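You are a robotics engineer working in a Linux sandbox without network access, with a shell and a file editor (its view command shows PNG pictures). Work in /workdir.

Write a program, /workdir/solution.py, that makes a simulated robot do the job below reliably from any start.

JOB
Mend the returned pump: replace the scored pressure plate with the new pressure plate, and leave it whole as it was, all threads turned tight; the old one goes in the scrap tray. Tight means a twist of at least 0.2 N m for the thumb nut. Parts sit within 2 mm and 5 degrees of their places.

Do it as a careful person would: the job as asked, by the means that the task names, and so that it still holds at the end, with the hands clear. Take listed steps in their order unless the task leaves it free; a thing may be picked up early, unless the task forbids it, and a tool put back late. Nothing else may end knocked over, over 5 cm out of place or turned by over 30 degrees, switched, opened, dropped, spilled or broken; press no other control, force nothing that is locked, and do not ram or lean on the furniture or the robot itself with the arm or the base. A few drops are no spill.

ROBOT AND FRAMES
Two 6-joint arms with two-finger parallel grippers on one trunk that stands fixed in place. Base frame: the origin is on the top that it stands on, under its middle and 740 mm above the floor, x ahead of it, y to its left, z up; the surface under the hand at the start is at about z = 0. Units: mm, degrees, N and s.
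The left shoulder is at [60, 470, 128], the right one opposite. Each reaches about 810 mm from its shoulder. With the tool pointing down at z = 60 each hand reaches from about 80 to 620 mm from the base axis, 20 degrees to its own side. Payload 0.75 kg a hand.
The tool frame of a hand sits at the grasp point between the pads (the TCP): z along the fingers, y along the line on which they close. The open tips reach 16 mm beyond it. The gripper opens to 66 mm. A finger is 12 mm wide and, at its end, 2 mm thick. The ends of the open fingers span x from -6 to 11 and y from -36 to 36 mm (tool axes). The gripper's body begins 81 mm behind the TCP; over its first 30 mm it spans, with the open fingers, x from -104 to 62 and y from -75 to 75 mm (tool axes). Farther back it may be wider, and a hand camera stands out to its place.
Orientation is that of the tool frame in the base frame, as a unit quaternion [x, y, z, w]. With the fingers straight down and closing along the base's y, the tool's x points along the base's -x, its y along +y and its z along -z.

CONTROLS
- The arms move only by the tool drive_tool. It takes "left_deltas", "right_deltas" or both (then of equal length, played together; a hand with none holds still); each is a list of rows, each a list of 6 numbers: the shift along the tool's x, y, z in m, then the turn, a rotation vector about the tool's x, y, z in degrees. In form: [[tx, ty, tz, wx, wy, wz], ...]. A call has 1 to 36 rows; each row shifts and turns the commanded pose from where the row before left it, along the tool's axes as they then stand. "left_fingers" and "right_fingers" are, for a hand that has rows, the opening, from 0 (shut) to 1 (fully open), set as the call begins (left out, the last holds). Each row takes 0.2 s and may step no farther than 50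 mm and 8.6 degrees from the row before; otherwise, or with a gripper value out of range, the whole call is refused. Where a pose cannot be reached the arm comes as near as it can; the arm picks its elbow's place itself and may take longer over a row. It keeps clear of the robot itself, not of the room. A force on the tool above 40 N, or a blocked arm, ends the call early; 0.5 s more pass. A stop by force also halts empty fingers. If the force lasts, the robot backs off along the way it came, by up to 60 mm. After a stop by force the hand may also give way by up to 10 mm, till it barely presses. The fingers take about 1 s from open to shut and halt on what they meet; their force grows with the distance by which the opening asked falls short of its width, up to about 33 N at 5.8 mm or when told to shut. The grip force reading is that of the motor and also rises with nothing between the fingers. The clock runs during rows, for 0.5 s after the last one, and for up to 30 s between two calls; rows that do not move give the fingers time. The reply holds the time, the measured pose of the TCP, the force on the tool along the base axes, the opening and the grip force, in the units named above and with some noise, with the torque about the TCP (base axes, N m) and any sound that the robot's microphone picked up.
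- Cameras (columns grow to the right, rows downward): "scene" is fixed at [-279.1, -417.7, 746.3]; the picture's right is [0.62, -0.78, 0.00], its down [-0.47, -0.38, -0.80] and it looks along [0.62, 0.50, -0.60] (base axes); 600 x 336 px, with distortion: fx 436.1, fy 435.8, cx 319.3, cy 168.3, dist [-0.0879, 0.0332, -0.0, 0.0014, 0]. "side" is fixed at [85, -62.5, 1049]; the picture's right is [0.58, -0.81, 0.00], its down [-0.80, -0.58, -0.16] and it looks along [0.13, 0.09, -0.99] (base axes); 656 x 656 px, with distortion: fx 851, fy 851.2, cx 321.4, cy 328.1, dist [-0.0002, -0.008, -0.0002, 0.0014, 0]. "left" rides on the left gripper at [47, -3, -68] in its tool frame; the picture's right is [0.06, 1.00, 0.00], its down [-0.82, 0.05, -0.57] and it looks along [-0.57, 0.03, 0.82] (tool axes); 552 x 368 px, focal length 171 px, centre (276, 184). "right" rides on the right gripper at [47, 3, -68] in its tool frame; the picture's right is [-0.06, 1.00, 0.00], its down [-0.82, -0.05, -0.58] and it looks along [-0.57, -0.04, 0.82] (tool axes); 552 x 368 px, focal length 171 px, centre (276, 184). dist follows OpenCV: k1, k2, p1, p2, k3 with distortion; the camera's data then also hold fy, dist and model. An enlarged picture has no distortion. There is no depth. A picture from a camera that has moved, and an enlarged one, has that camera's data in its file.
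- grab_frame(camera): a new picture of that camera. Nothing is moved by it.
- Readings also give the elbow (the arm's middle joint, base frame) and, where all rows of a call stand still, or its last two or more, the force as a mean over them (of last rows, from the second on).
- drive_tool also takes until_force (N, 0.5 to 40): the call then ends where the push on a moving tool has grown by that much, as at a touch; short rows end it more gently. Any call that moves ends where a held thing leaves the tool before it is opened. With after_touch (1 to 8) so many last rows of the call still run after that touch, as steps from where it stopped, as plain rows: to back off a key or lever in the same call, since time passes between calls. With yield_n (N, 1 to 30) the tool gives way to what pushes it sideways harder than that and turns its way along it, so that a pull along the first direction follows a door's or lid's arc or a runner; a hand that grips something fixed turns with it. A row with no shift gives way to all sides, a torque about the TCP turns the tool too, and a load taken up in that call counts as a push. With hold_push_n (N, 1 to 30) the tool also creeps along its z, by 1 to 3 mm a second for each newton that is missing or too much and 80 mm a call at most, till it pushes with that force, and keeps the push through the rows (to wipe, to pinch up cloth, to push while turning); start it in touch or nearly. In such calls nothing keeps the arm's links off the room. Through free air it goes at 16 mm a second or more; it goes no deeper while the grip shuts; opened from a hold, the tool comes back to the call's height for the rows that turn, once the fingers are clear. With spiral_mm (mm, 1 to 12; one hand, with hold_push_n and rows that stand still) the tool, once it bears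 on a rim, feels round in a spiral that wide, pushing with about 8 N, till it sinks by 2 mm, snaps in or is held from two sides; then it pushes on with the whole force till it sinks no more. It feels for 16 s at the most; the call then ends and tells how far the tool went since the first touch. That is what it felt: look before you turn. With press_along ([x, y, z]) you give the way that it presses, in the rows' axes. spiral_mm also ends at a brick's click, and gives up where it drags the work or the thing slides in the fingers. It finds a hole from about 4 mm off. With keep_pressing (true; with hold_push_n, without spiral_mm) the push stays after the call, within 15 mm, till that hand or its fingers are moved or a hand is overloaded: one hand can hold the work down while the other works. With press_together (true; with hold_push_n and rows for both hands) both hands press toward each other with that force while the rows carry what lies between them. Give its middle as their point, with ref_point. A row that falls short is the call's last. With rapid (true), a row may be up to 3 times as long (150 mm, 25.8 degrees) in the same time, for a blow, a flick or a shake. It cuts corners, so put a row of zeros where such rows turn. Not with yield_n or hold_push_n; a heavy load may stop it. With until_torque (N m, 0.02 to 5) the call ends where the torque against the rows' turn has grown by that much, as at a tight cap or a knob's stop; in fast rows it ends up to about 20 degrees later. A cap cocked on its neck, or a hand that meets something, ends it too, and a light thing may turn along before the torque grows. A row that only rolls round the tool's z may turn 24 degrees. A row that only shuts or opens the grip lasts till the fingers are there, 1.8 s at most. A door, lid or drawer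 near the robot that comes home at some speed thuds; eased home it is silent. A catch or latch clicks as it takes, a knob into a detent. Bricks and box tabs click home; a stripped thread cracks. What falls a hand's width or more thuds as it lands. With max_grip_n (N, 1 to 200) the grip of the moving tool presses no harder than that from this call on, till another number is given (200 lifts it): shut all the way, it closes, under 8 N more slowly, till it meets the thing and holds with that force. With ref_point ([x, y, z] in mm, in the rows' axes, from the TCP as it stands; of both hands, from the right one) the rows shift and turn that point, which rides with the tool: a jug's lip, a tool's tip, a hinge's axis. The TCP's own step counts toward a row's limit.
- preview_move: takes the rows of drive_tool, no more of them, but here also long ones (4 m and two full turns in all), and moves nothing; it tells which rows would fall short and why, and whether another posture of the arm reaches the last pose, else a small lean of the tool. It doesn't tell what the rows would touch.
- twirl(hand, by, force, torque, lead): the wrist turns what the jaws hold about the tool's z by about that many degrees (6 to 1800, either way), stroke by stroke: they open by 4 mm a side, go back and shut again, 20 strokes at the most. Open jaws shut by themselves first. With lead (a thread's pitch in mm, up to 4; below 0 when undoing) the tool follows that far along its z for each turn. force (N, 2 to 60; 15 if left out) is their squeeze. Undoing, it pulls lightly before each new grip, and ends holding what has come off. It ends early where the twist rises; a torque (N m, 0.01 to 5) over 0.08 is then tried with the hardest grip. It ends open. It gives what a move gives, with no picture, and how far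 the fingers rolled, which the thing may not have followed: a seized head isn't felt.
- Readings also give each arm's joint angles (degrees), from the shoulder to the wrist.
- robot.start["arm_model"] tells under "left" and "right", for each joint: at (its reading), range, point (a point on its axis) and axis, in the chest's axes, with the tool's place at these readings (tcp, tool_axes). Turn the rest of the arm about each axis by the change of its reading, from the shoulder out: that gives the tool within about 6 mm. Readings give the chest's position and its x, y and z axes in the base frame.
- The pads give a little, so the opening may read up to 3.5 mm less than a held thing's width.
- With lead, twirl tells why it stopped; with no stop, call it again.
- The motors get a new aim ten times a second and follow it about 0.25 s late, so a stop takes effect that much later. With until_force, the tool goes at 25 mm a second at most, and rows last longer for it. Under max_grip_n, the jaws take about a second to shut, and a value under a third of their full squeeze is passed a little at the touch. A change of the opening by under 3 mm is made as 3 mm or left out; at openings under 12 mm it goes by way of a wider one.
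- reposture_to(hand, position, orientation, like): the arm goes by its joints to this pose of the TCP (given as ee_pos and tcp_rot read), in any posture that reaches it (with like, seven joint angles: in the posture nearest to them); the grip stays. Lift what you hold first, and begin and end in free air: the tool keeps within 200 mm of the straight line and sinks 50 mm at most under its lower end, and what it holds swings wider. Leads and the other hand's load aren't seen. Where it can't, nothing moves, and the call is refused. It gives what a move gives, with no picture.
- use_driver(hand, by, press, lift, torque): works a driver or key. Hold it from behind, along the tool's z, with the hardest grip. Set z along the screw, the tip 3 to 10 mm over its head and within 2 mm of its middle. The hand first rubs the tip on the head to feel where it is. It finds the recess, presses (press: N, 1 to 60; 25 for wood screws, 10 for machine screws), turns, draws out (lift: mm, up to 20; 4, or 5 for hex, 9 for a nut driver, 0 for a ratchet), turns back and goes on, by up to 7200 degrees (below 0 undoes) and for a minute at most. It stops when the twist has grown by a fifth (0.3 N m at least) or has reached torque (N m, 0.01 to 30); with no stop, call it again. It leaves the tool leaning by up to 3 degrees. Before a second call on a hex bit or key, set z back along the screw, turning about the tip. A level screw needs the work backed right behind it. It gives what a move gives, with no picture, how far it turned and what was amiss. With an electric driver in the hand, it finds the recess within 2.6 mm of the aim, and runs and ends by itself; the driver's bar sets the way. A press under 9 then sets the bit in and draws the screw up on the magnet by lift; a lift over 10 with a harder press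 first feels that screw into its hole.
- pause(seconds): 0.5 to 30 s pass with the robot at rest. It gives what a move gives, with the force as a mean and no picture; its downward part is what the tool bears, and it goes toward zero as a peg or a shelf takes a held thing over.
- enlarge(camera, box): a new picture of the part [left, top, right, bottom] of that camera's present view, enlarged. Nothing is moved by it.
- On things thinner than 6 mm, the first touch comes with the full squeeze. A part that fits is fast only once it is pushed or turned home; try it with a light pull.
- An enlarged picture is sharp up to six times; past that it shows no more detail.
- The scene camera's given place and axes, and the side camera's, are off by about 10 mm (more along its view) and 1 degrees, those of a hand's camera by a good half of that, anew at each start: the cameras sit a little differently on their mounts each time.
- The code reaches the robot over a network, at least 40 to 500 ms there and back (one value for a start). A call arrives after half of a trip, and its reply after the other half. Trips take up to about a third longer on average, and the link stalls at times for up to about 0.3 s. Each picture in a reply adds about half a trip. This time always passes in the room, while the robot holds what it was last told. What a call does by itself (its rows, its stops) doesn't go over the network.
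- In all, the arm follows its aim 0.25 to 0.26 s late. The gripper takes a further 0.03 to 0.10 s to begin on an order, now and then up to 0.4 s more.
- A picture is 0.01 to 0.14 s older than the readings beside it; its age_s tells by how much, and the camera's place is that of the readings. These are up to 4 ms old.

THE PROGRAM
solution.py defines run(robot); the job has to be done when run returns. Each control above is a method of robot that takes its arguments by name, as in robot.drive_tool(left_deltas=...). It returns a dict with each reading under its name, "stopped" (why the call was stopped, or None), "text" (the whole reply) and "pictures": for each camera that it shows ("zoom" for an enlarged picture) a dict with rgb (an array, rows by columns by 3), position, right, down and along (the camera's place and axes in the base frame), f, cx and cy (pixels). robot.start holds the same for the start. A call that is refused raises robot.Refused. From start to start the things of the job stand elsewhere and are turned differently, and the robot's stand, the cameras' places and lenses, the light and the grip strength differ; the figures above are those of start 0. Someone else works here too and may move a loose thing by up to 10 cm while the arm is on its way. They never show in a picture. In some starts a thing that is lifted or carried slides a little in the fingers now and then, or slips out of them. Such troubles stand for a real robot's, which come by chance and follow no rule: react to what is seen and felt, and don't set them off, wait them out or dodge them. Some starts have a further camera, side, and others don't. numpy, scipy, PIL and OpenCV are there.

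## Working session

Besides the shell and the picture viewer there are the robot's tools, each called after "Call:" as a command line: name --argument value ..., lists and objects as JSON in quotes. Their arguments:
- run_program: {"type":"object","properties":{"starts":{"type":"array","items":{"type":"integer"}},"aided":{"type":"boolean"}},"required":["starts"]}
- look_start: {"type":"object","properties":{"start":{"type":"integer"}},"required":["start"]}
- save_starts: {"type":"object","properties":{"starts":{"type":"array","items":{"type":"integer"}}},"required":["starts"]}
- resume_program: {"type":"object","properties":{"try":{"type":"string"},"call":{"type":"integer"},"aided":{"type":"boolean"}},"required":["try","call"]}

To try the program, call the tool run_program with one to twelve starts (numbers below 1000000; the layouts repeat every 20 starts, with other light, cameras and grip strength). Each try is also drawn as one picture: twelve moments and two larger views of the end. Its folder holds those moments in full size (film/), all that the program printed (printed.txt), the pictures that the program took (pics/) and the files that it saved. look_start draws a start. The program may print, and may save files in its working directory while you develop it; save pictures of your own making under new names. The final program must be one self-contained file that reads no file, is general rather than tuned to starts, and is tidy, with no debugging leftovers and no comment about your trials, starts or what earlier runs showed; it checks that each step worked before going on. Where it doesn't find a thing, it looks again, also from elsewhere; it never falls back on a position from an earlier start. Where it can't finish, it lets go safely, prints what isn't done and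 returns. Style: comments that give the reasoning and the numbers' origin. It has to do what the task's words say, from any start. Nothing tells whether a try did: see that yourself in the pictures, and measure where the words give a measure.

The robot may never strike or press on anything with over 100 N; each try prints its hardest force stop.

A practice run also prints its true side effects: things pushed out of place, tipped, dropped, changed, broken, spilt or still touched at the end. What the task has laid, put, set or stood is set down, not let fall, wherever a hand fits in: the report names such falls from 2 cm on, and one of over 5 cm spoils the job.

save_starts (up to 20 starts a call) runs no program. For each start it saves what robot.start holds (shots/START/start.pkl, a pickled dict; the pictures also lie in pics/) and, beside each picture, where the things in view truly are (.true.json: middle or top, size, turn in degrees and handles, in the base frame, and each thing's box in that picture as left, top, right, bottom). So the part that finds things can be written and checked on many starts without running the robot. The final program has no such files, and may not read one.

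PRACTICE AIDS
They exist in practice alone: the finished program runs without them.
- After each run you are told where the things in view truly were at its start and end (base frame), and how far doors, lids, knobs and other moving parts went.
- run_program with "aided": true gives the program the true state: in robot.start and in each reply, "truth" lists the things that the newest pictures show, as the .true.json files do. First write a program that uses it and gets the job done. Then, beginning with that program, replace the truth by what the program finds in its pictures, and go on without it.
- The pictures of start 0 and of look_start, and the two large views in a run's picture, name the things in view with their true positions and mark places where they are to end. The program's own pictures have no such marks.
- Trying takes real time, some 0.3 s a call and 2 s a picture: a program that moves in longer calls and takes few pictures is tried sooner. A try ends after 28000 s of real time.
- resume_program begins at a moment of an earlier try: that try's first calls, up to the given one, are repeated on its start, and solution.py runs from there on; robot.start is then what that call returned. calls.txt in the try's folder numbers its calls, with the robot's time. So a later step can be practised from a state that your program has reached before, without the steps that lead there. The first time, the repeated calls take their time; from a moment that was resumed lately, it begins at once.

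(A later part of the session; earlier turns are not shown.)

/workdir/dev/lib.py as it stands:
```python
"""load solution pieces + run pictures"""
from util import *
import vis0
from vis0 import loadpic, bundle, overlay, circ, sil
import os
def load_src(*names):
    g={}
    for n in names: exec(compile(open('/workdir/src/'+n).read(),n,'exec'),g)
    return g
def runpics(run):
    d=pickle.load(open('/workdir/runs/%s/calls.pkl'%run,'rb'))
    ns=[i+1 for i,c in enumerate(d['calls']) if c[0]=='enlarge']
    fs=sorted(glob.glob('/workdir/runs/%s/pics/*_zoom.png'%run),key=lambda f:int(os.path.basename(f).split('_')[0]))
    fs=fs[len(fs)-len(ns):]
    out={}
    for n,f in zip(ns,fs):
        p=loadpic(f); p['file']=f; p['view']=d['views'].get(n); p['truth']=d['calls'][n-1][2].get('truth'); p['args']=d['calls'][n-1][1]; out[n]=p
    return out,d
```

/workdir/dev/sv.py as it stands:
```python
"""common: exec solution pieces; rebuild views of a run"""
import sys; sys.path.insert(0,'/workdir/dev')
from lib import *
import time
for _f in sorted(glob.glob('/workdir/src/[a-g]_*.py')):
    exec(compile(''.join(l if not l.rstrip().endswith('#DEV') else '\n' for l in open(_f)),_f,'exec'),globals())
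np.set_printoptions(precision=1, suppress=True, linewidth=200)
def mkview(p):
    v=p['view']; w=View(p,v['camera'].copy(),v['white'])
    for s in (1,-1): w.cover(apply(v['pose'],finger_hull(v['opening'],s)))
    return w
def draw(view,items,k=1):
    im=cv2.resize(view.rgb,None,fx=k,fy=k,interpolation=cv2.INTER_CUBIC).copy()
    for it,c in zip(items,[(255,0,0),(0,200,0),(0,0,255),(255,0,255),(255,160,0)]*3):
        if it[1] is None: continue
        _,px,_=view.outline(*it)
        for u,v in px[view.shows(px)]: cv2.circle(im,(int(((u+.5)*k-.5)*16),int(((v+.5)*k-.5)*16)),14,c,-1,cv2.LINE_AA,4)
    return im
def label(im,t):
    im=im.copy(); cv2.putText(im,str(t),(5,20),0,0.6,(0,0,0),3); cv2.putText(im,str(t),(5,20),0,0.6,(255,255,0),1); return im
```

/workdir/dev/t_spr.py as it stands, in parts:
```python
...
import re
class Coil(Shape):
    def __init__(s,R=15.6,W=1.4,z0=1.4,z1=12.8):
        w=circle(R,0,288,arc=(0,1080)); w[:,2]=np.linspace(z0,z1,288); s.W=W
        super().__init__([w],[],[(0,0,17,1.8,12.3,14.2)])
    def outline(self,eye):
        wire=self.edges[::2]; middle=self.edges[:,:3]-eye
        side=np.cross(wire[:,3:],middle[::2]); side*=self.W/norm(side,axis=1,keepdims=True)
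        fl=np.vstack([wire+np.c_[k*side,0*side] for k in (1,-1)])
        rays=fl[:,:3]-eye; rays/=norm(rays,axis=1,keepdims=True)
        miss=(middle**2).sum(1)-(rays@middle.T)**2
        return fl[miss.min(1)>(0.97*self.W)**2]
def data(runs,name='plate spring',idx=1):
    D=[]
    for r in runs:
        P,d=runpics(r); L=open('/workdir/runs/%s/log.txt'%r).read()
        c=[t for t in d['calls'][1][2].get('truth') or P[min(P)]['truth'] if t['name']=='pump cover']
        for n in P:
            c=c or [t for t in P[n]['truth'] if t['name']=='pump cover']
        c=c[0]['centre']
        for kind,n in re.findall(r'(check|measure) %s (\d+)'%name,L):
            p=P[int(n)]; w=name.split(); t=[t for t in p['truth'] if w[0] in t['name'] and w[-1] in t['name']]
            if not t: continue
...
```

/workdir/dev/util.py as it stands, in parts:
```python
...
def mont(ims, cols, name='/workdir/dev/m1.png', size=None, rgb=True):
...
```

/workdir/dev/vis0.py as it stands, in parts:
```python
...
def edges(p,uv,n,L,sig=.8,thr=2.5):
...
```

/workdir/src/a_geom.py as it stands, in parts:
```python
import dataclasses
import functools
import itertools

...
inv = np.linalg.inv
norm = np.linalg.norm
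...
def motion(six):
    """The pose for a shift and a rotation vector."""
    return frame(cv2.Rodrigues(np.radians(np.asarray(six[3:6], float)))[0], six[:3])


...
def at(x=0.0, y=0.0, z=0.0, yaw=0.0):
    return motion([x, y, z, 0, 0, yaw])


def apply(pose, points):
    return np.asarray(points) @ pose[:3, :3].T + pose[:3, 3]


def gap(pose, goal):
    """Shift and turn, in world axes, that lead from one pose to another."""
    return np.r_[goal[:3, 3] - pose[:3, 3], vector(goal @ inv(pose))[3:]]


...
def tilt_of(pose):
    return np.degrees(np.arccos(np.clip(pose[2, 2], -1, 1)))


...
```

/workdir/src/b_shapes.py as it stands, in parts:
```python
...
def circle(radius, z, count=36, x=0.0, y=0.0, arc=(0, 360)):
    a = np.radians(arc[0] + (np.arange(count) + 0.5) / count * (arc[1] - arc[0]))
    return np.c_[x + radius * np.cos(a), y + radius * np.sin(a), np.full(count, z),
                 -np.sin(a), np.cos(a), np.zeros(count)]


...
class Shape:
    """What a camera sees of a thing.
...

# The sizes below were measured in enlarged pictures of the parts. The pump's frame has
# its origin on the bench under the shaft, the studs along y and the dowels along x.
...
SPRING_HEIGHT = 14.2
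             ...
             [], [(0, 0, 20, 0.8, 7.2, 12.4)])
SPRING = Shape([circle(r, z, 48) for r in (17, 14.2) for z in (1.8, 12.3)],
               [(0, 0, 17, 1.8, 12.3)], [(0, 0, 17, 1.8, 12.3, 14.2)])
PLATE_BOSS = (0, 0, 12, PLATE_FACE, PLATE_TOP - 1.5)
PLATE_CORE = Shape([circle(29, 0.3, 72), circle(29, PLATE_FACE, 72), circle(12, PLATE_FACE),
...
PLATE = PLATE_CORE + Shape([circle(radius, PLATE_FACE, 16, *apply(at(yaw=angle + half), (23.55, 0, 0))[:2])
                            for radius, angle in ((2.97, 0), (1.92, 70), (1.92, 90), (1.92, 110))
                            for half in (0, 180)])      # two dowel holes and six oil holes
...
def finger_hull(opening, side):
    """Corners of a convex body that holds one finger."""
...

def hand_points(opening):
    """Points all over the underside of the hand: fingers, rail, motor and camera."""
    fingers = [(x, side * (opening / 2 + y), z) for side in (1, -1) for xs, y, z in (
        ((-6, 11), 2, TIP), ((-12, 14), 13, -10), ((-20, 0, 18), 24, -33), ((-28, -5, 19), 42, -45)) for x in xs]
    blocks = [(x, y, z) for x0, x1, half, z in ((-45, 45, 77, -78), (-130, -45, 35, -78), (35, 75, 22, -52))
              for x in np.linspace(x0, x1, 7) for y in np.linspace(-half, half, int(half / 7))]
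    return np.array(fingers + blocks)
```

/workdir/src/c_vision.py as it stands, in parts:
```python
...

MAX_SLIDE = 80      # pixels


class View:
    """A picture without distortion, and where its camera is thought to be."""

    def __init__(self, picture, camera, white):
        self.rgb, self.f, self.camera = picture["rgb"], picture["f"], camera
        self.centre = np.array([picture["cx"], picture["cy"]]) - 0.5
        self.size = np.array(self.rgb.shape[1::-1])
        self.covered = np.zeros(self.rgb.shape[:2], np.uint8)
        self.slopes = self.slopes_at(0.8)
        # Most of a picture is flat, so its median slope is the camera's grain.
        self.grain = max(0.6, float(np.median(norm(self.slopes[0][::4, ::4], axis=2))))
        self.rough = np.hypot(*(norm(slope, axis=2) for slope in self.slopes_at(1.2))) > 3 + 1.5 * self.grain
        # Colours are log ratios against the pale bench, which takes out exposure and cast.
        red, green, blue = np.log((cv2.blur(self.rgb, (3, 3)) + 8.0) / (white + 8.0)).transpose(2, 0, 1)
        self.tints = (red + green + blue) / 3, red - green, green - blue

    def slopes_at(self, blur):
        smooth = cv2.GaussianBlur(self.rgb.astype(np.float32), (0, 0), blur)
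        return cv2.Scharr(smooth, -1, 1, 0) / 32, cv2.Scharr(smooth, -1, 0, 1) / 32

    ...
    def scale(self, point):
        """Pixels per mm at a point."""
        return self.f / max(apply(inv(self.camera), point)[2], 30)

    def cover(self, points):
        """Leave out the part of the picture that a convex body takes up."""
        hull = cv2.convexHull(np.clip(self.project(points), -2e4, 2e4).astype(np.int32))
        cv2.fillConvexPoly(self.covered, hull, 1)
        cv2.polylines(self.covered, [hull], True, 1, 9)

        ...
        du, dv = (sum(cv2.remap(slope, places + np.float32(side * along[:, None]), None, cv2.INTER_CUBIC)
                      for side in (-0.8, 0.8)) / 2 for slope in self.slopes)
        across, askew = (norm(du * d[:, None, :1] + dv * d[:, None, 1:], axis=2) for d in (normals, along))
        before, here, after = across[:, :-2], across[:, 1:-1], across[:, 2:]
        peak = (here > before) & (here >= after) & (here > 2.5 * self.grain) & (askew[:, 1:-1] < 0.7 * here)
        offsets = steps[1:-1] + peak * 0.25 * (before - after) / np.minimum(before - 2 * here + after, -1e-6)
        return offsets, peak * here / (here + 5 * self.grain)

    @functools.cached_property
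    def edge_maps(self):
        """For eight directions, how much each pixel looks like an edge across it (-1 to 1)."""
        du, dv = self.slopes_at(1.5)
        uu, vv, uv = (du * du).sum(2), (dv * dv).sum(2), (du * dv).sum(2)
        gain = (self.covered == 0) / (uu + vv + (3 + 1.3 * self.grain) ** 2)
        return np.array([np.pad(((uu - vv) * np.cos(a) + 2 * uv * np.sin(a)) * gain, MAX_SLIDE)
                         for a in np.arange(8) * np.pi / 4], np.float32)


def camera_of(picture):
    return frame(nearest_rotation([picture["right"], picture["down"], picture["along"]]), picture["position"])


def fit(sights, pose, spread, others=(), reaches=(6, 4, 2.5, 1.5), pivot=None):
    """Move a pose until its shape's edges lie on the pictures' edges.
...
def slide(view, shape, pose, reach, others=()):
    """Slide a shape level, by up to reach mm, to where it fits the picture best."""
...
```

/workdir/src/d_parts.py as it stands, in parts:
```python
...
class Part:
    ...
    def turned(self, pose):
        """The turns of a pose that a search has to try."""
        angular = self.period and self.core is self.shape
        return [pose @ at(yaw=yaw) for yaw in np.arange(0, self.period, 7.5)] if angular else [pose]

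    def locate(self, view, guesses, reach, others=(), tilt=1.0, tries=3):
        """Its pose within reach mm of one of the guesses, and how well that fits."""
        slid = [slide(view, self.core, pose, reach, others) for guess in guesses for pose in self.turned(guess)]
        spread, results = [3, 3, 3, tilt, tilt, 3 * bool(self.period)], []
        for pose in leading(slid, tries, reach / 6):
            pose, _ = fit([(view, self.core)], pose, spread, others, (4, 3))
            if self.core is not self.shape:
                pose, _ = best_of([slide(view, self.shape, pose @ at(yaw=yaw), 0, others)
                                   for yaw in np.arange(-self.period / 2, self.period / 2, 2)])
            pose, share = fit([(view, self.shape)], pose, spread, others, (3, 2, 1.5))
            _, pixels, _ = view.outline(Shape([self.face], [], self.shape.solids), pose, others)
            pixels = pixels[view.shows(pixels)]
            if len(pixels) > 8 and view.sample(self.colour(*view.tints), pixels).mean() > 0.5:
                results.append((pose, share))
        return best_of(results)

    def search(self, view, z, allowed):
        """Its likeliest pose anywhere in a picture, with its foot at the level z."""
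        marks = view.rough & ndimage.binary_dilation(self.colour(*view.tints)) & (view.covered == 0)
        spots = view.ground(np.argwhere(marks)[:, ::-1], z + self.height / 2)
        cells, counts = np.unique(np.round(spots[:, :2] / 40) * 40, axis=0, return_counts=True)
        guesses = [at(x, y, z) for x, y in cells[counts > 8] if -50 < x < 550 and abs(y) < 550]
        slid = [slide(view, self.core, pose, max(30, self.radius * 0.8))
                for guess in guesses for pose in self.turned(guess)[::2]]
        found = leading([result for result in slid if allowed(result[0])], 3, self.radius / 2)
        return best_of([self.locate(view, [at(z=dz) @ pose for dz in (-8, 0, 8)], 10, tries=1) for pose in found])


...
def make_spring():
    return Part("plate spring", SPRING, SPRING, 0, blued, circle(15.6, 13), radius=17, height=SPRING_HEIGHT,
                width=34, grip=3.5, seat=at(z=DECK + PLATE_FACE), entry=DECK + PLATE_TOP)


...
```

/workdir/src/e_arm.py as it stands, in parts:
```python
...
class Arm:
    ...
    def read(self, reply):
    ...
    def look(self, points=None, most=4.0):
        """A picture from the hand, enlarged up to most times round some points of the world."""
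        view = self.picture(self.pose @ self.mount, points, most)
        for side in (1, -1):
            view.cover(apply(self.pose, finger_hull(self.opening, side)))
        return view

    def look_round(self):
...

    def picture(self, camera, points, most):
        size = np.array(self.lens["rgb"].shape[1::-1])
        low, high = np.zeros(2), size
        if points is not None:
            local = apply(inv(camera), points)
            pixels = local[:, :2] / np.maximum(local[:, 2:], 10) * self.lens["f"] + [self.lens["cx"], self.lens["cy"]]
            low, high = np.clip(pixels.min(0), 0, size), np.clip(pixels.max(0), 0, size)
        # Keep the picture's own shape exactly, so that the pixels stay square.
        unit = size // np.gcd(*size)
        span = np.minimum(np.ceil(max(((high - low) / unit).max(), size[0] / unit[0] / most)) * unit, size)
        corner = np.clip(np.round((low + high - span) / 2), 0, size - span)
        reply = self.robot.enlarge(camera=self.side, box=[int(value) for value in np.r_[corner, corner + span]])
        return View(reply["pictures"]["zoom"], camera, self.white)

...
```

View /workdir/dev/m1.png

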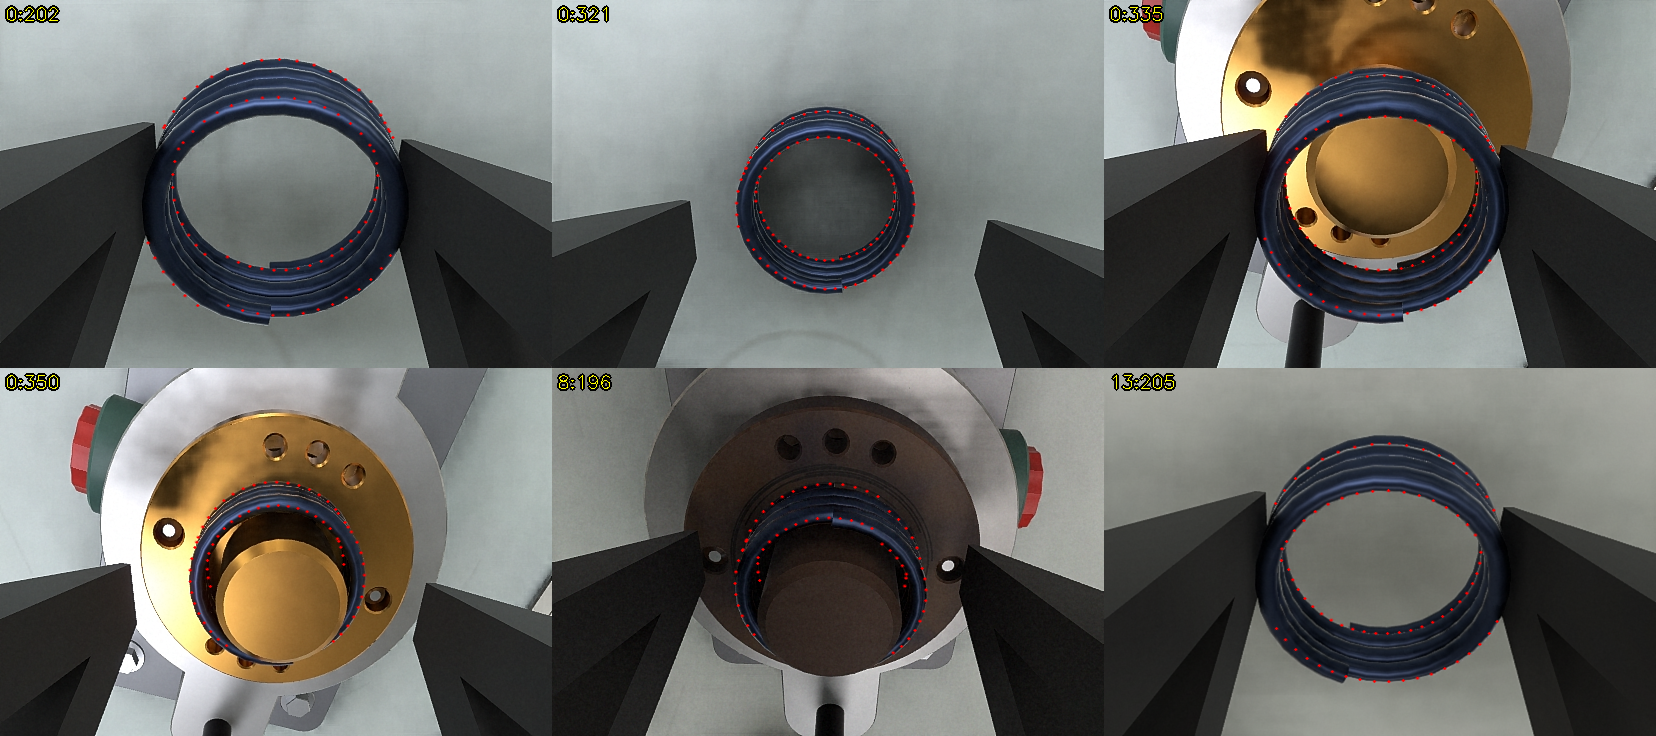

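```bash
cd /workdir/dev && cat > t_spr3.py <<'E'
from t_spr import *
D=pickle.load(open('spr.pkl','rb'))
def opened(p,v,T):
    k=int(3*v.scale(T[:3,3]))|1
    q=dict(p,rgb=cv2.morphologyEx(p['rgb'],cv2.MORPH_OPEN,cv2.getStructuringElement(cv2.MORPH_ELLIPSE,(k,k)))); w=mkview(q); w.tints=v.tints; return w
V=[]
for nm,kind,p,t,c in D:
    v=mkview(p); T=p['view']['pump']@at(t['centre'][0]-c[0],t['centre'][1]-c[1],t['centre'][2]-7.1,t['yaw'])
    V.append((nm,kind,p,t,v,opened(p,v,T),T,[(PLATE,p['view']['pump']@at(z=66))]))
if __name__=='__main__':
  S=[x for x in V if x[3]['tilt']<=1 and x[3]['centre'][2]<40]
  for R,W,z0,z1 in ((15.6,1.4,1.4,12.8),(15.6,1.4,2,12.2),(15.6,1.4,2.4,11.8),(15.6,1.4,1.7,12.5),(15.55,1.3,1.7,12.5),(15.55,1.5,1.7,12.5),(15.55,1.5,2,12.2),(15.55,1.3,1.4,12.8),(15.55,1.2,1.4,12.8)):
    C=Coil(R,W,z0,z1); o=[]
    for nm,kind,p,t,v,w,T,oth in S:
        q,_=slide(w,C,T,5,oth); q,sh=fit([(w,C)],q,[3,3,3,3,3,0],oth,(8,5,3,2,1.5)); o.append([sh,gap(T,q)[2],tilt_of(q)])
    print(R,W,z0,z1,np.mean(o,0).round(2).tolist(),len(o))
E
python3 t_spr3.py
```

```text
15.6 1.4 1.4 12.8 [0.48, 0.28, 2.41] 13
15.6 1.4 2 12.2 [0.46, 0.3, 2.77] 13
15.6 1.4 2.4 11.8 [0.45, 0.09, 2.86] 13
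15.6 1.4 1.7 12.5 [0.47, 0.71, 2.23] 13
15.55 1.3 1.7 12.5 [0.46, 0.72, 3.29] 13
15.55 1.5 1.7 12.5 [0.48, 0.37, 2.08] 13
15.55 1.5 2 12.2 [0.47, 0.9, 2.07] 13
15.55 1.3 1.4 12.8 [0.48, 1.05, 2.86] 13
15.55 1.2 1.4 12.8 [0.4, 1.34, 3.64] 13
```

```bash
cd /workdir/dev && cat > t_spr4.py <<'E'
from t_spr3 import *
C=Coil(); ims=[]
for nm,kind,p,t,v,w,T,oth in V:
    if nm in ('0:329','13:314'):
        q,_=slide(w,C,T,5,oth); q,sh=fit([(w,C)],q,[3,3,3,.3,.3,0],oth,(12,8,5,3)); print(nm,gap(T,q))
        ims.append(draw(v,[(C,q,oth)],2)[60:720,220:900]); 
ims.append(draw(w,[],2)[60:720,220:900])
mont(ims,3,size=(544,528))
E
python3 t_spr4.py
```

```text
0:329 [-0.1 -0.9  1.1  0.  -0.2 -0. ]
13:314 [-1.7  0.4 -2.1 -0.   0.4  0. ]
```

View /workdir/dev/m1.png

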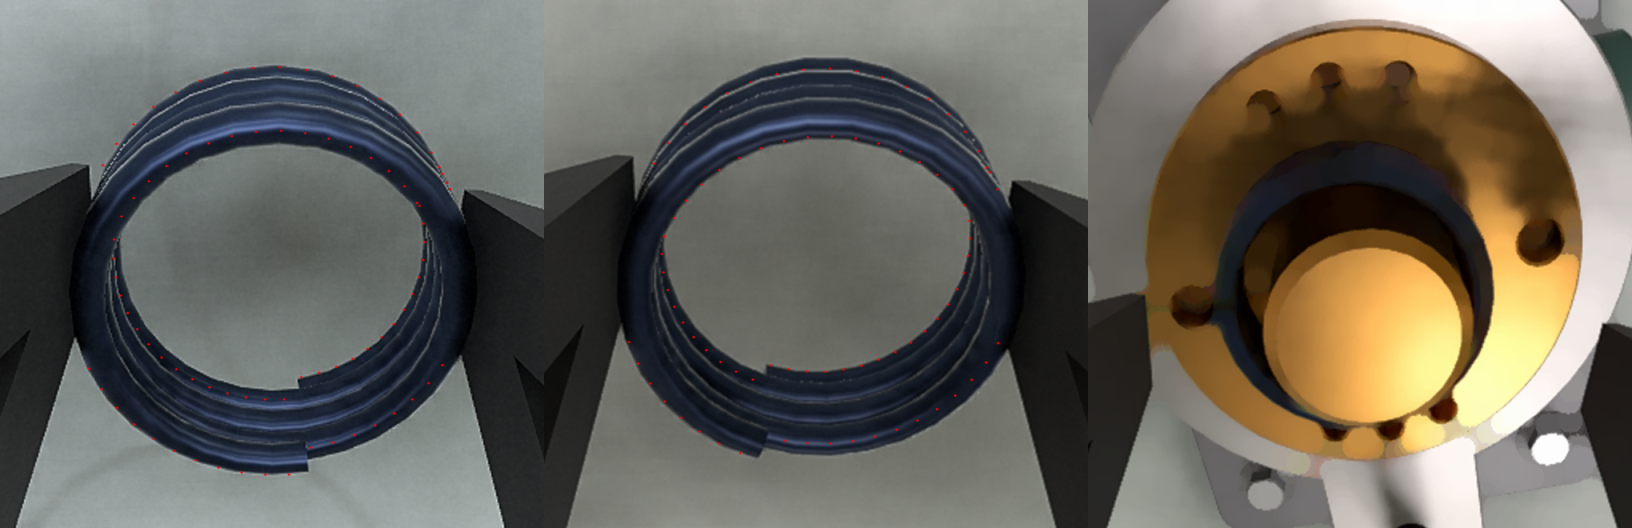

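```bash
cd /workdir/dev && sed -i 's/z1=12.8):/z1=12.8,N=3):/; s/w=circle(R,0,288,arc=(0,1080)); w\[:,2\]=np.linspace(z0,z1,288)/w=circle(R,0,96*N,arc=(0,360*N)); w[:,2]=np.linspace(z0,z1,96*N)/' t_spr.py && cat > t_spr5.py <<'E'
from t_spr3 import *
S=[x for x in V if x[3]['tilt']<=1 and x[3]['centre'][2]<40]
for a in ((15.6,1.4,1.4,12.8,4),(15.6,1.4,1.4,12.8,5),(15.55,1.4,1.4,12.8,4),(15.5,1.4,1.4,12.8,4),(15.5,1.5,1.5,12.7,4),(15.55,1.3,1.3,12.9,4),(15.55,1.4,1.2,13,4),(15.55,1.4,1.6,12.6,4),(15.7,1.2,1.2,13,4),(15.45,1.45,1.4,12.8,4)):
    C=Coil(*a); o=[]
    for nm,kind,p,t,v,w,T,oth in S:
        q,_=slide(w,C,T,5,oth); q,sh=fit([(w,C)],q,[3,3,3,3,3,0],oth,(8,5,3,2,1.5)); o.append([sh,gap(T,q)[2],tilt_of(q)])
    print(a,np.mean(o,0).round(2).tolist(),len(o))
E
python3 t_spr5.py
```

```text
(15.6, 1.4, 1.4, 12.8, 4) [0.57, 0.62, 2.59] 13
(15.6, 1.4, 1.4, 12.8, 5) [0.67, 0.36, 1.6] 13
(15.55, 1.4, 1.4, 12.8, 4) [0.57, 0.92, 2.61] 13
(15.5, 1.4, 1.4, 12.8, 4) [0.57, 1.13, 2.52] 13
(15.5, 1.5, 1.5, 12.7, 4) [0.58, 0.89, 1.89] 13
(15.55, 1.3, 1.3, 12.9, 4) [0.55, 1.09, 3.11] 13
(15.55, 1.4, 1.2, 13, 4) [0.57, 0.71, 2.18] 13
(15.55, 1.4, 1.6, 12.6, 4) [0.56, 0.88, 2.7] 13
(15.7, 1.2, 1.2, 13, 4) [0.53, 0.7, 3.42] 13
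(15.45, 1.45, 1.4, 12.8, 4) [0.58, 1.21, 2.09] 13
```

```bash
cd /workdir/dev && cat > t_spr5.py <<'E'
from t_spr3 import *
S=[x for x in V if x[3]['tilt']<=1 and x[3]['centre'][2]<40]
def mk(a):
    R,W,z0,z1,z2=a; C=Coil(R,W,0,1,4); C.edges[:,2]=np.interp(np.linspace(0,4,384),[0,.5,1,3,3.5,4],[z0,z1,z2,14.2-z2,14.2-z1,14.2-z0]); return C
def ev(a):
    C=mk(a); o=[]
    for nm,kind,p,t,v,w,T,oth in S:
        q,_=slide(w,C,T,5); q,sh=fit([(w,C)],q,[3,3,3,3,3,0],(),(8,4,2,1.5)); o.append([sh,gap(T,q)[2],tilt_of(q)])
    return np.mean(o,0)
a=np.array([15.6,1.4,1.4,2.2,3.7]); best=ev(a)
for st in (1,.5,.25):
  for rep in range(2):
    for k,d in enumerate((.1,.1,.4,.4,.4)):
        for s in (1,-1):
            b=a.copy(); b[k]+=s*d*st; e=ev(b)
            if e[0]>best[0]: a,best=b,e; break
  print(a.round(2).tolist(),best.round(2).tolist())
E
time python3 t_spr5.py
```

```text
[15.4, 1.4, 1.8, 1.8, 3.7] [0.86, 1.11, 0.64]
[15.35, 1.4, 1.8, 1.6, 3.7] [0.86, 1.21, 0.56]
[15.4, 1.35, 1.7, 1.5, 3.5] [0.88, 1.03, 0.48]
real	0m8.379s
user	0m7.545s
sys	0m1.035s
```

```bash
cd /workdir && python3 - <<'E'
p='src/b_shapes.py'; s=open(p).read()
s=s.replace('''# The sizes below were measured''','''class Coil(Shape):
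    """A spring of four turns with flattened ends. Its outline is that of its outermost wire."""

    def __init__(self, radius, wire, height):
        middle = circle(radius, 0, 288, arc=(0, 4 * 360))
        middle[:, 2] = np.interp(np.linspace(0, 4, len(middle)), (0.5, 3.5), (wire, height - wire))
        super().__init__([middle], [], [(0, 0, radius + wire, wire, height - wire, radius - wire)])
        self.wire = wire

    def outline(self, eye):
        middle = self.edges[:, :3] - eye
        ends = self.edges[np.r_[0:72, -72:0]]
        aside = np.cross(ends[:, 3:], ends[:, :3] - eye)
        aside = np.c_[aside * self.wire / norm(aside, axis=1, keepdims=True), 0 * aside]
        flanks = np.vstack([ends + aside, ends - aside])
        rays = flanks[:, :3] - eye
        passing = (middle ** 2).sum(1) - (rays @ middle.T / norm(rays, axis=1, keepdims=True)) ** 2
        return flanks[passing.min(1) > 0.94 * self.wire ** 2]


# The sizes below were measured''')
a=s.index('SPRING = Shape('); b=s.index('PLATE_BOSS =')
s=s[:a]+'SPRING = Coil(15.5, 1.42, SPRING_HEIGHT)\n'+s[b:]
s=s.replace("\n\n\n\n\ndef hand_points","\n\n\ndef hand_points")
open(p,'w').write(s)
p='src/d_parts.py'; s=open(p).read()
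s=s.replace("np.arange(0, self.period, 7.5)","np.arange(24) * self.period / 24").replace('SPRING, SPRING, 0, blued','SPRING, SPRING, 360, blued')
open(p,'w').write(s)
E
cd dev && cat > t_spr6.py <<'E'
from sv import *
D=pickle.load(open('spr.pkl','rb'))
def opened(p,v,T):
    k=int(3*v.scale(T[:3,3]))|1
    q=dict(p,rgb=cv2.morphologyEx(p['rgb'],cv2.MORPH_OPEN,cv2.getStructuringElement(cv2.MORPH_ELLIPSE,(k,k)))); w=mkview(q); w.tints=v.tints; return w
part=make_spring(); rng=np.random.default_rng(0); R=[[],[]]; t0=time.time()
for nm,kind,p,t,c in D:
    v=mkview(p); T=p['view']['pump']@at(t['centre'][0]-c[0],t['centre'][1]-c[1],t['centre'][2]-7.1,t['yaw'])
    oth=[(PLATE,p['view']['pump']@at(z=66))]; G=T@at(*rng.normal(0,1.5,3),rng.uniform(0,360)); o=[]
    for i,w in enumerate((v,opened(p,v,T))):
        if kind=='check': q,sh=part.locate(w,[at(z=z)@G for z in (-3,0,3)],16,oth)
        else:
            A=p['view']['pose']; g=inv(A)@G
            q,sh=part.locate(w,[A@at(z=10)@motion((0,0,s,0,x,0))@at(z=-10)@g for s in (-2,0,2,4,6) for x in (-8,0,8)],6,tilt=3,tries=4)
        e=np.r_[sh,gap(T,q)[[0,1,2,5]],tilt_of(q)-t['tilt']] if sh else np.zeros(6); o.append(e); R[i].append(np.r_[e,t['centre'][2]>60])
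    if any(e[0]<.55 or abs(e[3])>1.5 or abs(e[5])>2.5 for e in o): print(nm,kind,t['centre'][2],t['tilt'],*[('%.2f'%e[0],e[1:]) for e in o])
for r in R: r=np.array(r); r=r[r[:,-1]>0]; print(np.round(r.mean(0),2).tolist(),np.round(r.std(0),2).tolist())
print((time.time()-t0)/len(D)/2)
E
python3 t_spr6.py | sed 's/array//g'
```

```text
0:190 check 82.0 0 ('0.69', ([  -0.2,   -0.3,    0.1, -129. ,    3.4])) ('0.45', ([-0.4, -0.7, -1.2, 96. ,  1.8]))
0:194 check 82.0 0 ('0.64', ([  0.1,  -0.8,  -0.1, 112.6,   2.6])) ('0.61', ([ 0.2, -0.7,  0.3,  7.5,  3.5]))
6:202 check 82.0 0 ('0.64', ([  -0. ,    0.8,   -0.3, -148.3,    2.3])) ('0.47', ([  -0.5,    0.3,   -1.6, -133.4,    1.6]))
6:205 check 82.0 0 ('0.66', ([ -0.4,   0.4,  -0.2, 149.3,   0.7])) ('0.50', ([ -0.5,   0.2,  -0.7, 134.3,   0.6]))
6:216 measure 109.0 1 ('0.49', ([ -0.3,  -3.3,  -4.8, -78.8,   5.8])) ('0.52', ([-0.2,  0.4, -0.2, -3.8, -0.3]))
6:301 measure 108.0 2 ('0.56', ([  0.9,  -0.6,  -1.9, 103.2,  -0.4])) ('0.58', ([ 0.2, -0.5,  0.3, -1.8,  0.5]))
6:319 check 82.0 0 ('0.64', ([-0.5, -0.3,  0.4, -0.9,  3.5])) ('0.60', ([-0.4, -0.7, -0.2, -1. ,  2.5]))
8:193 check 82.0 0 ('0.62', ([  0. ,   0.1,  -0.7, -20.6,   2.4])) ('0.54', ([-0.2,  0.1,  0.2,  9.4,  3.1]))
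8:196 check 82.0 0 ('0.47', ([-0. ,  1. ,  0.2, 22.4,  0.8])) ('0.42', ([  -0.7,    1.4,   -0.4, -142.6,    1.1]))
8:217 check 82.0 0 ('0.63', ([   0.6,   -0.1,   -2.1, -169.1,    1.9])) ('0.48', ([ -1.4,  -1.4,  -5.1, 145.9,   0.4]))
8:231 measure 32.0 6 ('0.52', ([  1.3,  -0.7,  -4.6, -61.1,   0.9])) ('0.66', ([-1.1, -0.2,  0.6, -0.9, -0.7]))
8:351 measure 114.0 1 ('0.54', ([ -0.3,   2. ,  -2.5, 154.5,   5.5])) ('0.65', ([-0.2,  0.4,  0.9,  4.8,  1.2]))
8:354 measure 108.0 2 ('0.54', ([  1.8,   1.6,  -2. , -77.9,   7.1])) ('0.70', ([ 0.6, -0.5,  0.8, -3. ,  0.2]))
8:383 measure 109.0 0 ('0.56', ([ 0.1, -2.6, -3.6, -9.7,  3.2])) ('0.68', ([ 0.3, -0.2,  0. ,  5.4,  0.6]))
8:415 check 82.0 0 ('0.75', ([-0. ,  0.2,  0.6, -3.7,  4. ])) ('0.69', ([ 0. ,  0.1,  0.2, -3.6,  1.4]))
8:419 check 82.0 0 ('0.73', ([ 0.1,  0.2,  1. , -4. ,  1.8])) ('0.67', ([  0.9,  -2.6,  -4.8, 176. ,   1. ]))
8:430 measure 108.0 1 ('0.52', ([ 0.2,  0.7, -1.3, 46.4,  4.7])) ('0.50', ([ 0. , -0.3,  0.7,  1.4,  3.1]))
13:194 check 82.0 0 ('0.75', ([   0.2,    0.2,    0.5, -129.2,    0.8])) ('0.48', ([   0.2,   -0.5,   -0.9, -114.1,    2.3]))
13:197 check 82.0 0 ('0.64', ([  0.2,  -0.2,   0.2, 172.4,   2.2])) ('0.52', ([  0.2,  -0.2,   0. , 142.4,   1.6]))
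13:203 measure 110.0 0 ('0.76', ([-0.2,  0.6,  0.3,  9.9,  0.9])) ('0.53', ([-0.2,  0.9,  0.7, -5.1,  0.7]))
13:205 measure 35.0 1 ('0.76', ([-2.3,  1.2, -1.6, -6.5, -0.3])) ('0.72', ([-2.3,  1.2, -1.7, -6.5, -0.4]))
13:317 measure 115.0 1 ('0.55', ([ -0.3,   0.8,  -2. , 142.6,   5.5])) ('0.53', ([ -0. ,  -0.5,   0.8, 112.6,  -0.2]))
13:343 check 82.0 0 ('0.63', ([ 0.2, -0.2,  0.5, 44.5,  0.1])) ('0.66', ([ 0.3,  0.1,  0.2, 14.5,  2.5]))
13:353 check 82.0 0 ('0.74', ([  1.7,  -0.8,  -1.8, -42.5,   0.7])) ('0.63', ([ 0.5, -0.6,  0.2,  2.5,  1.7]))
13:363 measure 120.0 1 ('0.53', ([  1.2,   1. ,  -0.2, 115.8,   5.4])) ('0.73', ([ 0.1, -0.3,  0.6, -4. , -0.3]))
13:366 measure 107.0 0 ('0.65', ([-0. , -0.7,  1.9, 50.8,  1.1])) ('0.70', ([  0.1,  -0.6,   1.2, -24.1,   0.6]))
13:388 check 82.0 0 ('0.72', ([  0.7,   1.8,  -3.7, -82.1,   1.7])) ('0.70', ([ -0.7,   0.3,   0.1, -52.1,   0.6]))
13:395 check 82.0 0 ('0.50', ([  -0.5,    1. ,   -0.1, -156.5,    1.3])) ('0.60', ([ -0.3,   0.3,  -0.2, -66.5,   2.1]))
13:398 check 82.0 0 ('0.53', ([ -0.8,   0.9,   1.1, -17.2,   1. ])) ('0.55', ([ -0.2,  -0.2,   0.2, -62.1,   1.7]))
13:412 measure 109.0 0 ('0.81', ([-0.4, -0. ,  0.5, 10.4,  0.9])) ('0.52', ([  -0.2,    0.3,   -0.3, -124.6,    1.5]))
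[0.68, 0.1, 0.12, -0.28, 6.83, 1.73, 1.0] [0.1, 0.5, 0.89, 1.33, 82.79, 1.77, 0.0]
[0.62, -0.02, -0.09, -0.02, 8.65, 1.21, 1.0] [0.09, 0.39, 0.61, 1.14, 68.54, 0.93, 0.0]
0.28474448666428076
```

```bash
cd /workdir/dev && cat > t_spr7.py <<'E'
from sv import *
D=pickle.load(open('spr.pkl','rb'))
def var(p,v,T,mode):
    if mode==0: return v
    k=int((2 if mode>=4 else 3)*v.scale(T[:3,3]))|1
    im=p['rgb']
    if mode in (3,5): im=cv2.medianBlur(im,k)
    else: im=cv2.morphologyEx(cv2.GaussianBlur(im,(0,0),.7),cv2.MORPH_OPEN,cv2.getStructuringElement(cv2.MORPH_ELLIPSE,(k,k)))
    if mode==2: im=(np.sqrt(im/255.)*255).astype(np.uint8)
    if mode==6:
        f=p['rgb'].astype(float)/p['view']['white']*200; g=np.clip(f[...,0]-.55*f[...,2],0,255); im=np.dstack([g]*3).astype(np.uint8)
    if mode==7:
        f=p['rgb'].astype(float)/p['view']['white']*200; g=np.clip(1.5*(f[...,0]-.55*f[...,2]),0,255); im=np.dstack([g]*3).astype(np.uint8)
        im=cv2.morphologyEx(im,cv2.MORPH_OPEN,cv2.getStructuringElement(cv2.MORPH_ELLIPSE,(5,5)))
    w=mkview(dict(p,rgb=im)); w.tints=v.tints; return w
part=make_spring(); rng=np.random.default_rng(0); R={}
for nm,kind,p,t,c in D:
    v=mkview(p); T=p['view']['pump']@at(t['centre'][0]-c[0],t['centre'][1]-c[1],t['centre'][2]-7.1,t['yaw'])
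    oth=[(PLATE,p['view']['pump']@at(z=66))]; seat=t['centre'][2]==82
    G=T@at(*rng.normal(0,1,2),rng.normal(0,.3 if seat else 1),rng.normal(0,8))
    grp=('seat' if seat else 'held' if t['centre'][2]>60 else 'bench')+('' if t['centre'][2]<60 else 'old' if p['view']['parts'][0][1] else 'new')
    for m in range(8):
        w=var(p,v,T,m); q,_=slide(w,SPRING,G,5,oth)
        q,sh=fit([(w,SPRING)],q,[3,3,.3,.3,.3,0] if seat else [3,3,2,2,2,0],oth,(5,4,3,2,1.5))
        R.setdefault((grp,m),[]).append(np.r_[sh,norm(gap(T,q)[:2]),gap(T,q)[2],tilt_of(q)-t['tilt']])
for k in sorted(R): r=np.array(R[k]); print(k,len(r),'share %.2f min %.2f lat %.2f max %.2f z %.2f sd %.2f tilt %.1f max %.1f'%(r[:,0].mean(),r[:,0].min(),r[:,1].mean(),r[:,1].max(),r[:,2].mean(),r[:,2].std(),r[:,3].mean(),abs(r[:,3]).max()))
E
python3 t_spr7.py
```

```text
('bench', 0) 16 share 0.74 min 0.50 lat 1.39 max 2.64 z 0.02 sd 0.80 tilt -0.3 max 8.5
('bench', 1) 16 share 0.70 min 0.49 lat 1.38 max 2.63 z 0.06 sd 0.78 tilt 0.2 max 3.9
('bench', 2) 16 share 0.68 min 0.49 lat 1.37 max 2.58 z -0.03 sd 0.79 tilt 0.3 max 4.0
('bench', 3) 16 share 0.61 min 0.28 lat 1.33 max 2.43 z -0.31 sd 0.78 tilt 0.8 max 6.8
('bench', 4) 16 share 0.71 min 0.52 lat 1.38 max 2.63 z 0.07 sd 0.78 tilt 0.2 max 3.7
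('bench', 5) 16 share 0.71 min 0.35 lat 1.32 max 2.61 z -0.06 sd 0.78 tilt -0.2 max 7.6
('bench', 6) 16 share 0.75 min 0.44 lat 1.36 max 2.62 z 0.07 sd 0.80 tilt -0.2 max 6.9
('bench', 7) 16 share 0.77 min 0.64 lat 1.39 max 2.62 z 0.10 sd 0.79 tilt 0.4 max 1.6
('heldnew', 0) 20 share 0.70 min 0.50 lat 0.63 max 2.21 z 0.10 sd 0.91 tilt 0.5 max 2.6
('heldnew', 1) 20 share 0.66 min 0.52 lat 0.42 max 0.76 z 0.58 sd 0.39 tilt 0.7 max 1.4
('heldnew', 2) 20 share 0.63 min 0.50 lat 0.44 max 0.74 z 0.48 sd 0.41 tilt 0.9 max 1.7
('heldnew', 3) 20 share 0.65 min 0.54 lat 0.42 max 0.77 z 0.53 sd 0.38 tilt 0.4 max 1.2
('heldnew', 4) 20 share 0.71 min 0.58 lat 0.41 max 0.76 z 0.61 sd 0.37 tilt 0.6 max 1.3
('heldnew', 5) 20 share 0.73 min 0.46 lat 0.44 max 1.21 z 0.57 sd 0.50 tilt 0.4 max 1.2
('heldnew', 6) 20 share 0.70 min 0.48 lat 0.58 max 1.63 z 0.39 sd 0.54 tilt 0.3 max 1.5
('heldnew', 7) 20 share 0.74 min 0.65 lat 0.40 max 0.79 z 0.72 sd 0.35 tilt 0.4 max 1.0
('heldold', 0) 4 share 0.74 min 0.70 lat 0.42 max 0.50 z -0.10 sd 0.18 tilt 0.5 max 1.1
('heldold', 1) 4 share 0.54 min 0.45 lat 0.51 max 0.64 z 0.10 sd 0.34 tilt 0.8 max 1.5
('heldold', 2) 4 share 0.52 min 0.43 lat 0.51 max 0.69 z 0.06 sd 0.42 tilt 0.9 max 1.8
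('heldold', 3) 4 share 0.52 min 0.48 lat 0.45 max 0.69 z -0.08 sd 0.35 tilt 0.4 max 1.1
('heldold', 4) 4 share 0.59 min 0.52 lat 0.50 max 0.59 z 0.12 sd 0.31 tilt 0.7 max 1.4
('heldold', 5) 4 share 0.59 min 0.52 lat 0.43 max 0.61 z 0.20 sd 0.33 tilt 0.2 max 0.8
('heldold', 6) 4 share 0.75 min 0.71 lat 0.30 max 0.46 z -0.22 sd 0.34 tilt 0.7 max 1.5
('heldold', 7) 4 share 0.72 min 0.66 lat 0.29 max 0.46 z -0.33 sd 0.34 tilt 0.9 max 1.7
('seatnew', 0) 16 share 0.71 min 0.41 lat 0.59 max 1.08 z 0.09 sd 0.26 tilt 0.1 max 0.1
('seatnew', 1) 16 share 0.57 min 0.38 lat 0.53 max 0.81 z 0.10 sd 0.23 tilt 0.1 max 0.2
('seatnew', 2) 16 share 0.59 min 0.50 lat 0.50 max 0.80 z 0.06 sd 0.24 tilt 0.1 max 0.3
('seatnew', 3) 16 share 0.47 min 0.31 lat 0.58 max 1.53 z 0.08 sd 0.20 tilt 0.1 max 0.2
('seatnew', 4) 16 share 0.62 min 0.42 lat 0.52 max 0.85 z 0.14 sd 0.21 tilt 0.1 max 0.2
('seatnew', 5) 16 share 0.55 min 0.34 lat 0.60 max 1.79 z 0.13 sd 0.19 tilt 0.1 max 0.2
('seatnew', 6) 16 share 0.78 min 0.71 lat 0.49 max 0.86 z 0.23 sd 0.18 tilt 0.1 max 0.2
('seatnew', 7) 16 share 0.76 min 0.69 lat 0.50 max 0.85 z 0.19 sd 0.18 tilt 0.1 max 0.2
('seatold', 0) 10 share 0.62 min 0.38 lat 0.69 max 1.60 z 0.12 sd 0.24 tilt 0.1 max 0.3
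('seatold', 1) 10 share 0.41 min 0.31 lat 0.57 max 1.43 z 0.12 sd 0.28 tilt 0.1 max 0.1
('seatold', 2) 10 share 0.48 min 0.34 lat 0.54 max 1.41 z 0.01 sd 0.25 tilt 0.1 max 0.1
('seatold', 3) 10 share 0.32 min 0.29 lat 1.37 max 5.15 z 0.08 sd 0.32 tilt 0.0 max 0.1
('seatold', 4) 10 share 0.47 min 0.36 lat 0.57 max 1.45 z 0.08 sd 0.22 tilt 0.1 max 0.1
('seatold', 5) 10 share 0.38 min 0.29 lat 1.25 max 5.06 z 0.16 sd 0.31 tilt 0.1 max 0.1
('seatold', 6) 10 share 0.71 min 0.66 lat 0.43 max 0.85 z 0.14 sd 0.20 tilt 0.2 max 0.4
('seatold', 7) 10 share 0.61 min 0.58 lat 0.41 max 0.80 z 0.09 sd 0.21 tilt 0.2 max 0.3
```

```bash
cd /workdir && python3 - <<'E'
p='src/c_vision.py'; s=open(p).read()
old=s[s.index("        self.slopes = self.slopes_at(0.8)"):s.index("    def slopes_at")]
new='''        self.white = white
        self.find_slopes()
        self.rough = np.hypot(*(norm(slope, axis=2) for slope in self.slopes_at(1.2))) > 3 + 1.5 * self.grain
        # Colours are log ratios against the pale bench, which takes out exposure and cast.
        red, green, blue = np.log((cv2.blur(self.rgb, (3, 3)) + 8.0) / (white + 8.0)).transpose(2, 0, 1)
        self.tints = (red + green + blue) / 3, red - green, green - blue

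    def find_slopes(self):
        self.slopes = self.slopes_at(0.8)
        # Most of a picture is flat, so its median slope is the camera's grain.
        self.grain = max(0.6, float(np.median(norm(self.slopes[0][::4, ::4], axis=2))))
        # For eight directions, how much each pixel looks like an edge across it (-1 to 1).
        du, dv = self.slopes_at(1.5)
        uu, vv, uv = (du * du).sum(2), (dv * dv).sum(2), (du * dv).sum(2)
        gain = (self.covered == 0) / (uu + vv + (3 + 1.3 * self.grain) ** 2)
        self.edge_maps = np.array([np.pad(((uu - vv) * np.cos(a) + 2 * uv * np.sin(a)) * gain, MAX_SLIDE)
                                   for a in np.arange(8) * np.pi / 4], np.float32)

    def blue_as_black(self):
        """The view with blued steel plain black: its highlights and the chinks in a coil would pass for edges."""
        view = copy.copy(self)
        grey = np.clip(self.rgb / self.white @ [300, 0, -165], 0, 255).astype(np.uint8)
        view.rgb = np.dstack([cv2.morphologyEx(grey, cv2.MORPH_OPEN, disc(5))] * 3)
        view.find_slopes()
        return view

'''
s=s.replace(old,new)
a=s.index("    @functools.cached_property"); b=s.index("\ndef camera_of")
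s=s[:a].rstrip()+"\n\n"+s[b:]
# hand passed to the constructor
s=s.replace('def __init__(self, picture, camera, white):','def __init__(self, picture, camera, white, bodies=()):')
s=s.replace('''        self.white = white
        self.find_slopes()''','''        for corners in bodies:
            self.cover(corners)
        self.white = white
        self.find_slopes()''')
s=s.replace('''class View:
    """A picture without distortion, and where its camera is thought to be."""''','''def disc(size):
    return cv2.getStructuringElement(cv2.MORPH_ELLIPSE, (size, size))


class View:
    """A picture without distortion, where its camera is thought to be, and the bodies that block it."""''')
s=s.replace("MAX_SLIDE = 80      # pixels\n\n\n","MAX_SLIDE = 80      # pixels\n\n\n")
open(p,'w').write(s)
p='src/a_geom.py'; s=open(p).read()
s=s.replace("import dataclasses\nimport functools\n","import copy\nimport dataclasses\n"); open(p,'w').write(s)
p='src/e_arm.py'; s=open(p).read()
s=s.replace('''        view = self.picture(self.pose @ self.mount, points, most)
        for side in (1, -1):
            view.cover(apply(self.pose, finger_hull(self.opening, side)))
        return view
''','''        fingers = [apply(self.pose, finger_hull(self.opening, side)) for side in (1, -1)]
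        return self.picture(self.pose @ self.mount, points, most, fingers)
''').replace("def picture(self, camera, points, most):","def picture(self, camera, points, most, bodies=()):").replace('camera, self.white)','camera, self.white, bodies)')
open(p,'w').write(s)
p='src/d_parts.py'; s=open(p).read()
s=s.replace('''    def locate(self, view''','''    def plain(self, view):
        return view.blue_as_black() if self.colour is blued else view

    def locate(self, view''')
s=s.replace('''        slid = [slide(view, self.core, pose, reach, others) for guess''','''        view = self.plain(view)
        slid = [slide(view, self.core, pose, reach, others) for guess''')
s=s.replace('''        slid = [slide(view, self.core, pose, max(30''','''        plain = self.plain(view)
        slid = [slide(plain, self.core, pose, max(30''')
open(p,'w').write(s)
p='dev/sv.py'; s=open(p).read()
a=s.index("    v=p['view']; w=View"); b=s.index("def draw")
s=s[:a]+"    v=p['view']; return View(p,v['camera'].copy(),v['white'],[apply(v['pose'],finger_hull(v['opening'],s)) for s in (1,-1)])\n"+s[b:]
open(p,'w').write(s)
E
cd dev && sed -i 's/enumerate((v,opened(p,v,T)))/enumerate((v,))/; s/R=\[\[\],\[\]\]/R=[[]]/' t_spr6.py && python3 t_spr6.py | sed 's/array//g'
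```

```text
0:350 check 82.0 0 ('0.74', ([ -0.4,   0.3,  -0. , 128.9,   2.6]))
6:202 check 82.0 0 ('0.73', ([  -0.2,    0.5,   -1.7, -103.4,    0.4]))
6:319 check 82.0 0 ('0.53', ([ -0.5,  -0.7,  -0.2, 164.1,   1.3]))
8:379 check 82.0 0 ('0.68', ([-0.5, -0.4,  1.2, 90.2,  2.7]))
13:205 measure 35.0 1 ('0.75', ([-2.3,  1.2, -1.7, -6.5, -0.4]))
13:317 measure 115.0 1 ('0.55', ([ -0. ,  -0.4,   0.6, 112.6,  -0.2]))
[0.73, -0.01, -0.02, 0.22, 8.05, 0.74, 1.0] [0.08, 0.31, 0.39, 0.6, 52.5, 0.66, 0.0]
0.14974800926266293
```

```bash
cd /workdir && sed -n '494,497p' runs/011_start0/calls.txt | cut -c1-120; cat > solution.py <<'E'
import numpy as np
def run(robot):
    def st(tag):
        ms=[robot.drive_tool(left_deltas=[[0]*6])['left_moment'][2] for _ in range(4)]
        r=robot.pause(seconds=1)
        if tag==0: print(r['text'])
        g=robot.grab_frame(camera='left')
        n=[t for t in g['truth'] if t['name']=='thumb nut' and t['centre'][1]<100]
        print(tag,r['left_joint angles'][6],np.round(np.mean(ms),3),np.round(np.std(ms),3),r['left_gripper_width'],r['left_grip_force'],n and n[0]['yaw'],[l for l in r['text'].split('\n') if 'sound' in l or 'heard' in l])
    st(0)
    for i in range(1,17):
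        r=robot.drive_tool(left_deltas=[[0,0,0,0,0,2]]*2)
        x=[l for l in r['text'].split('\n') if 'sound' in l or 'crack' in l]
        if x or r['stopped']: print(x,r['stopped'])
        st(i)
    robot.drive_tool(left_deltas=[[0]*6]*3,left_fingers=0.55); st('open')
    robot.drive_tool(left_deltas=[[0]*6]*3,left_fingers=0); st('shut')
    for i in range(1,11):
        robot.drive_tool(left_deltas=[[0,0,0,0,0,-2]]*2); st(-i)
E
```

```text
494 789.7 s drive_tool
495 797.6 s drive_tool
496 798.4 s drive_tool
497 799.1 s drive_tool
```

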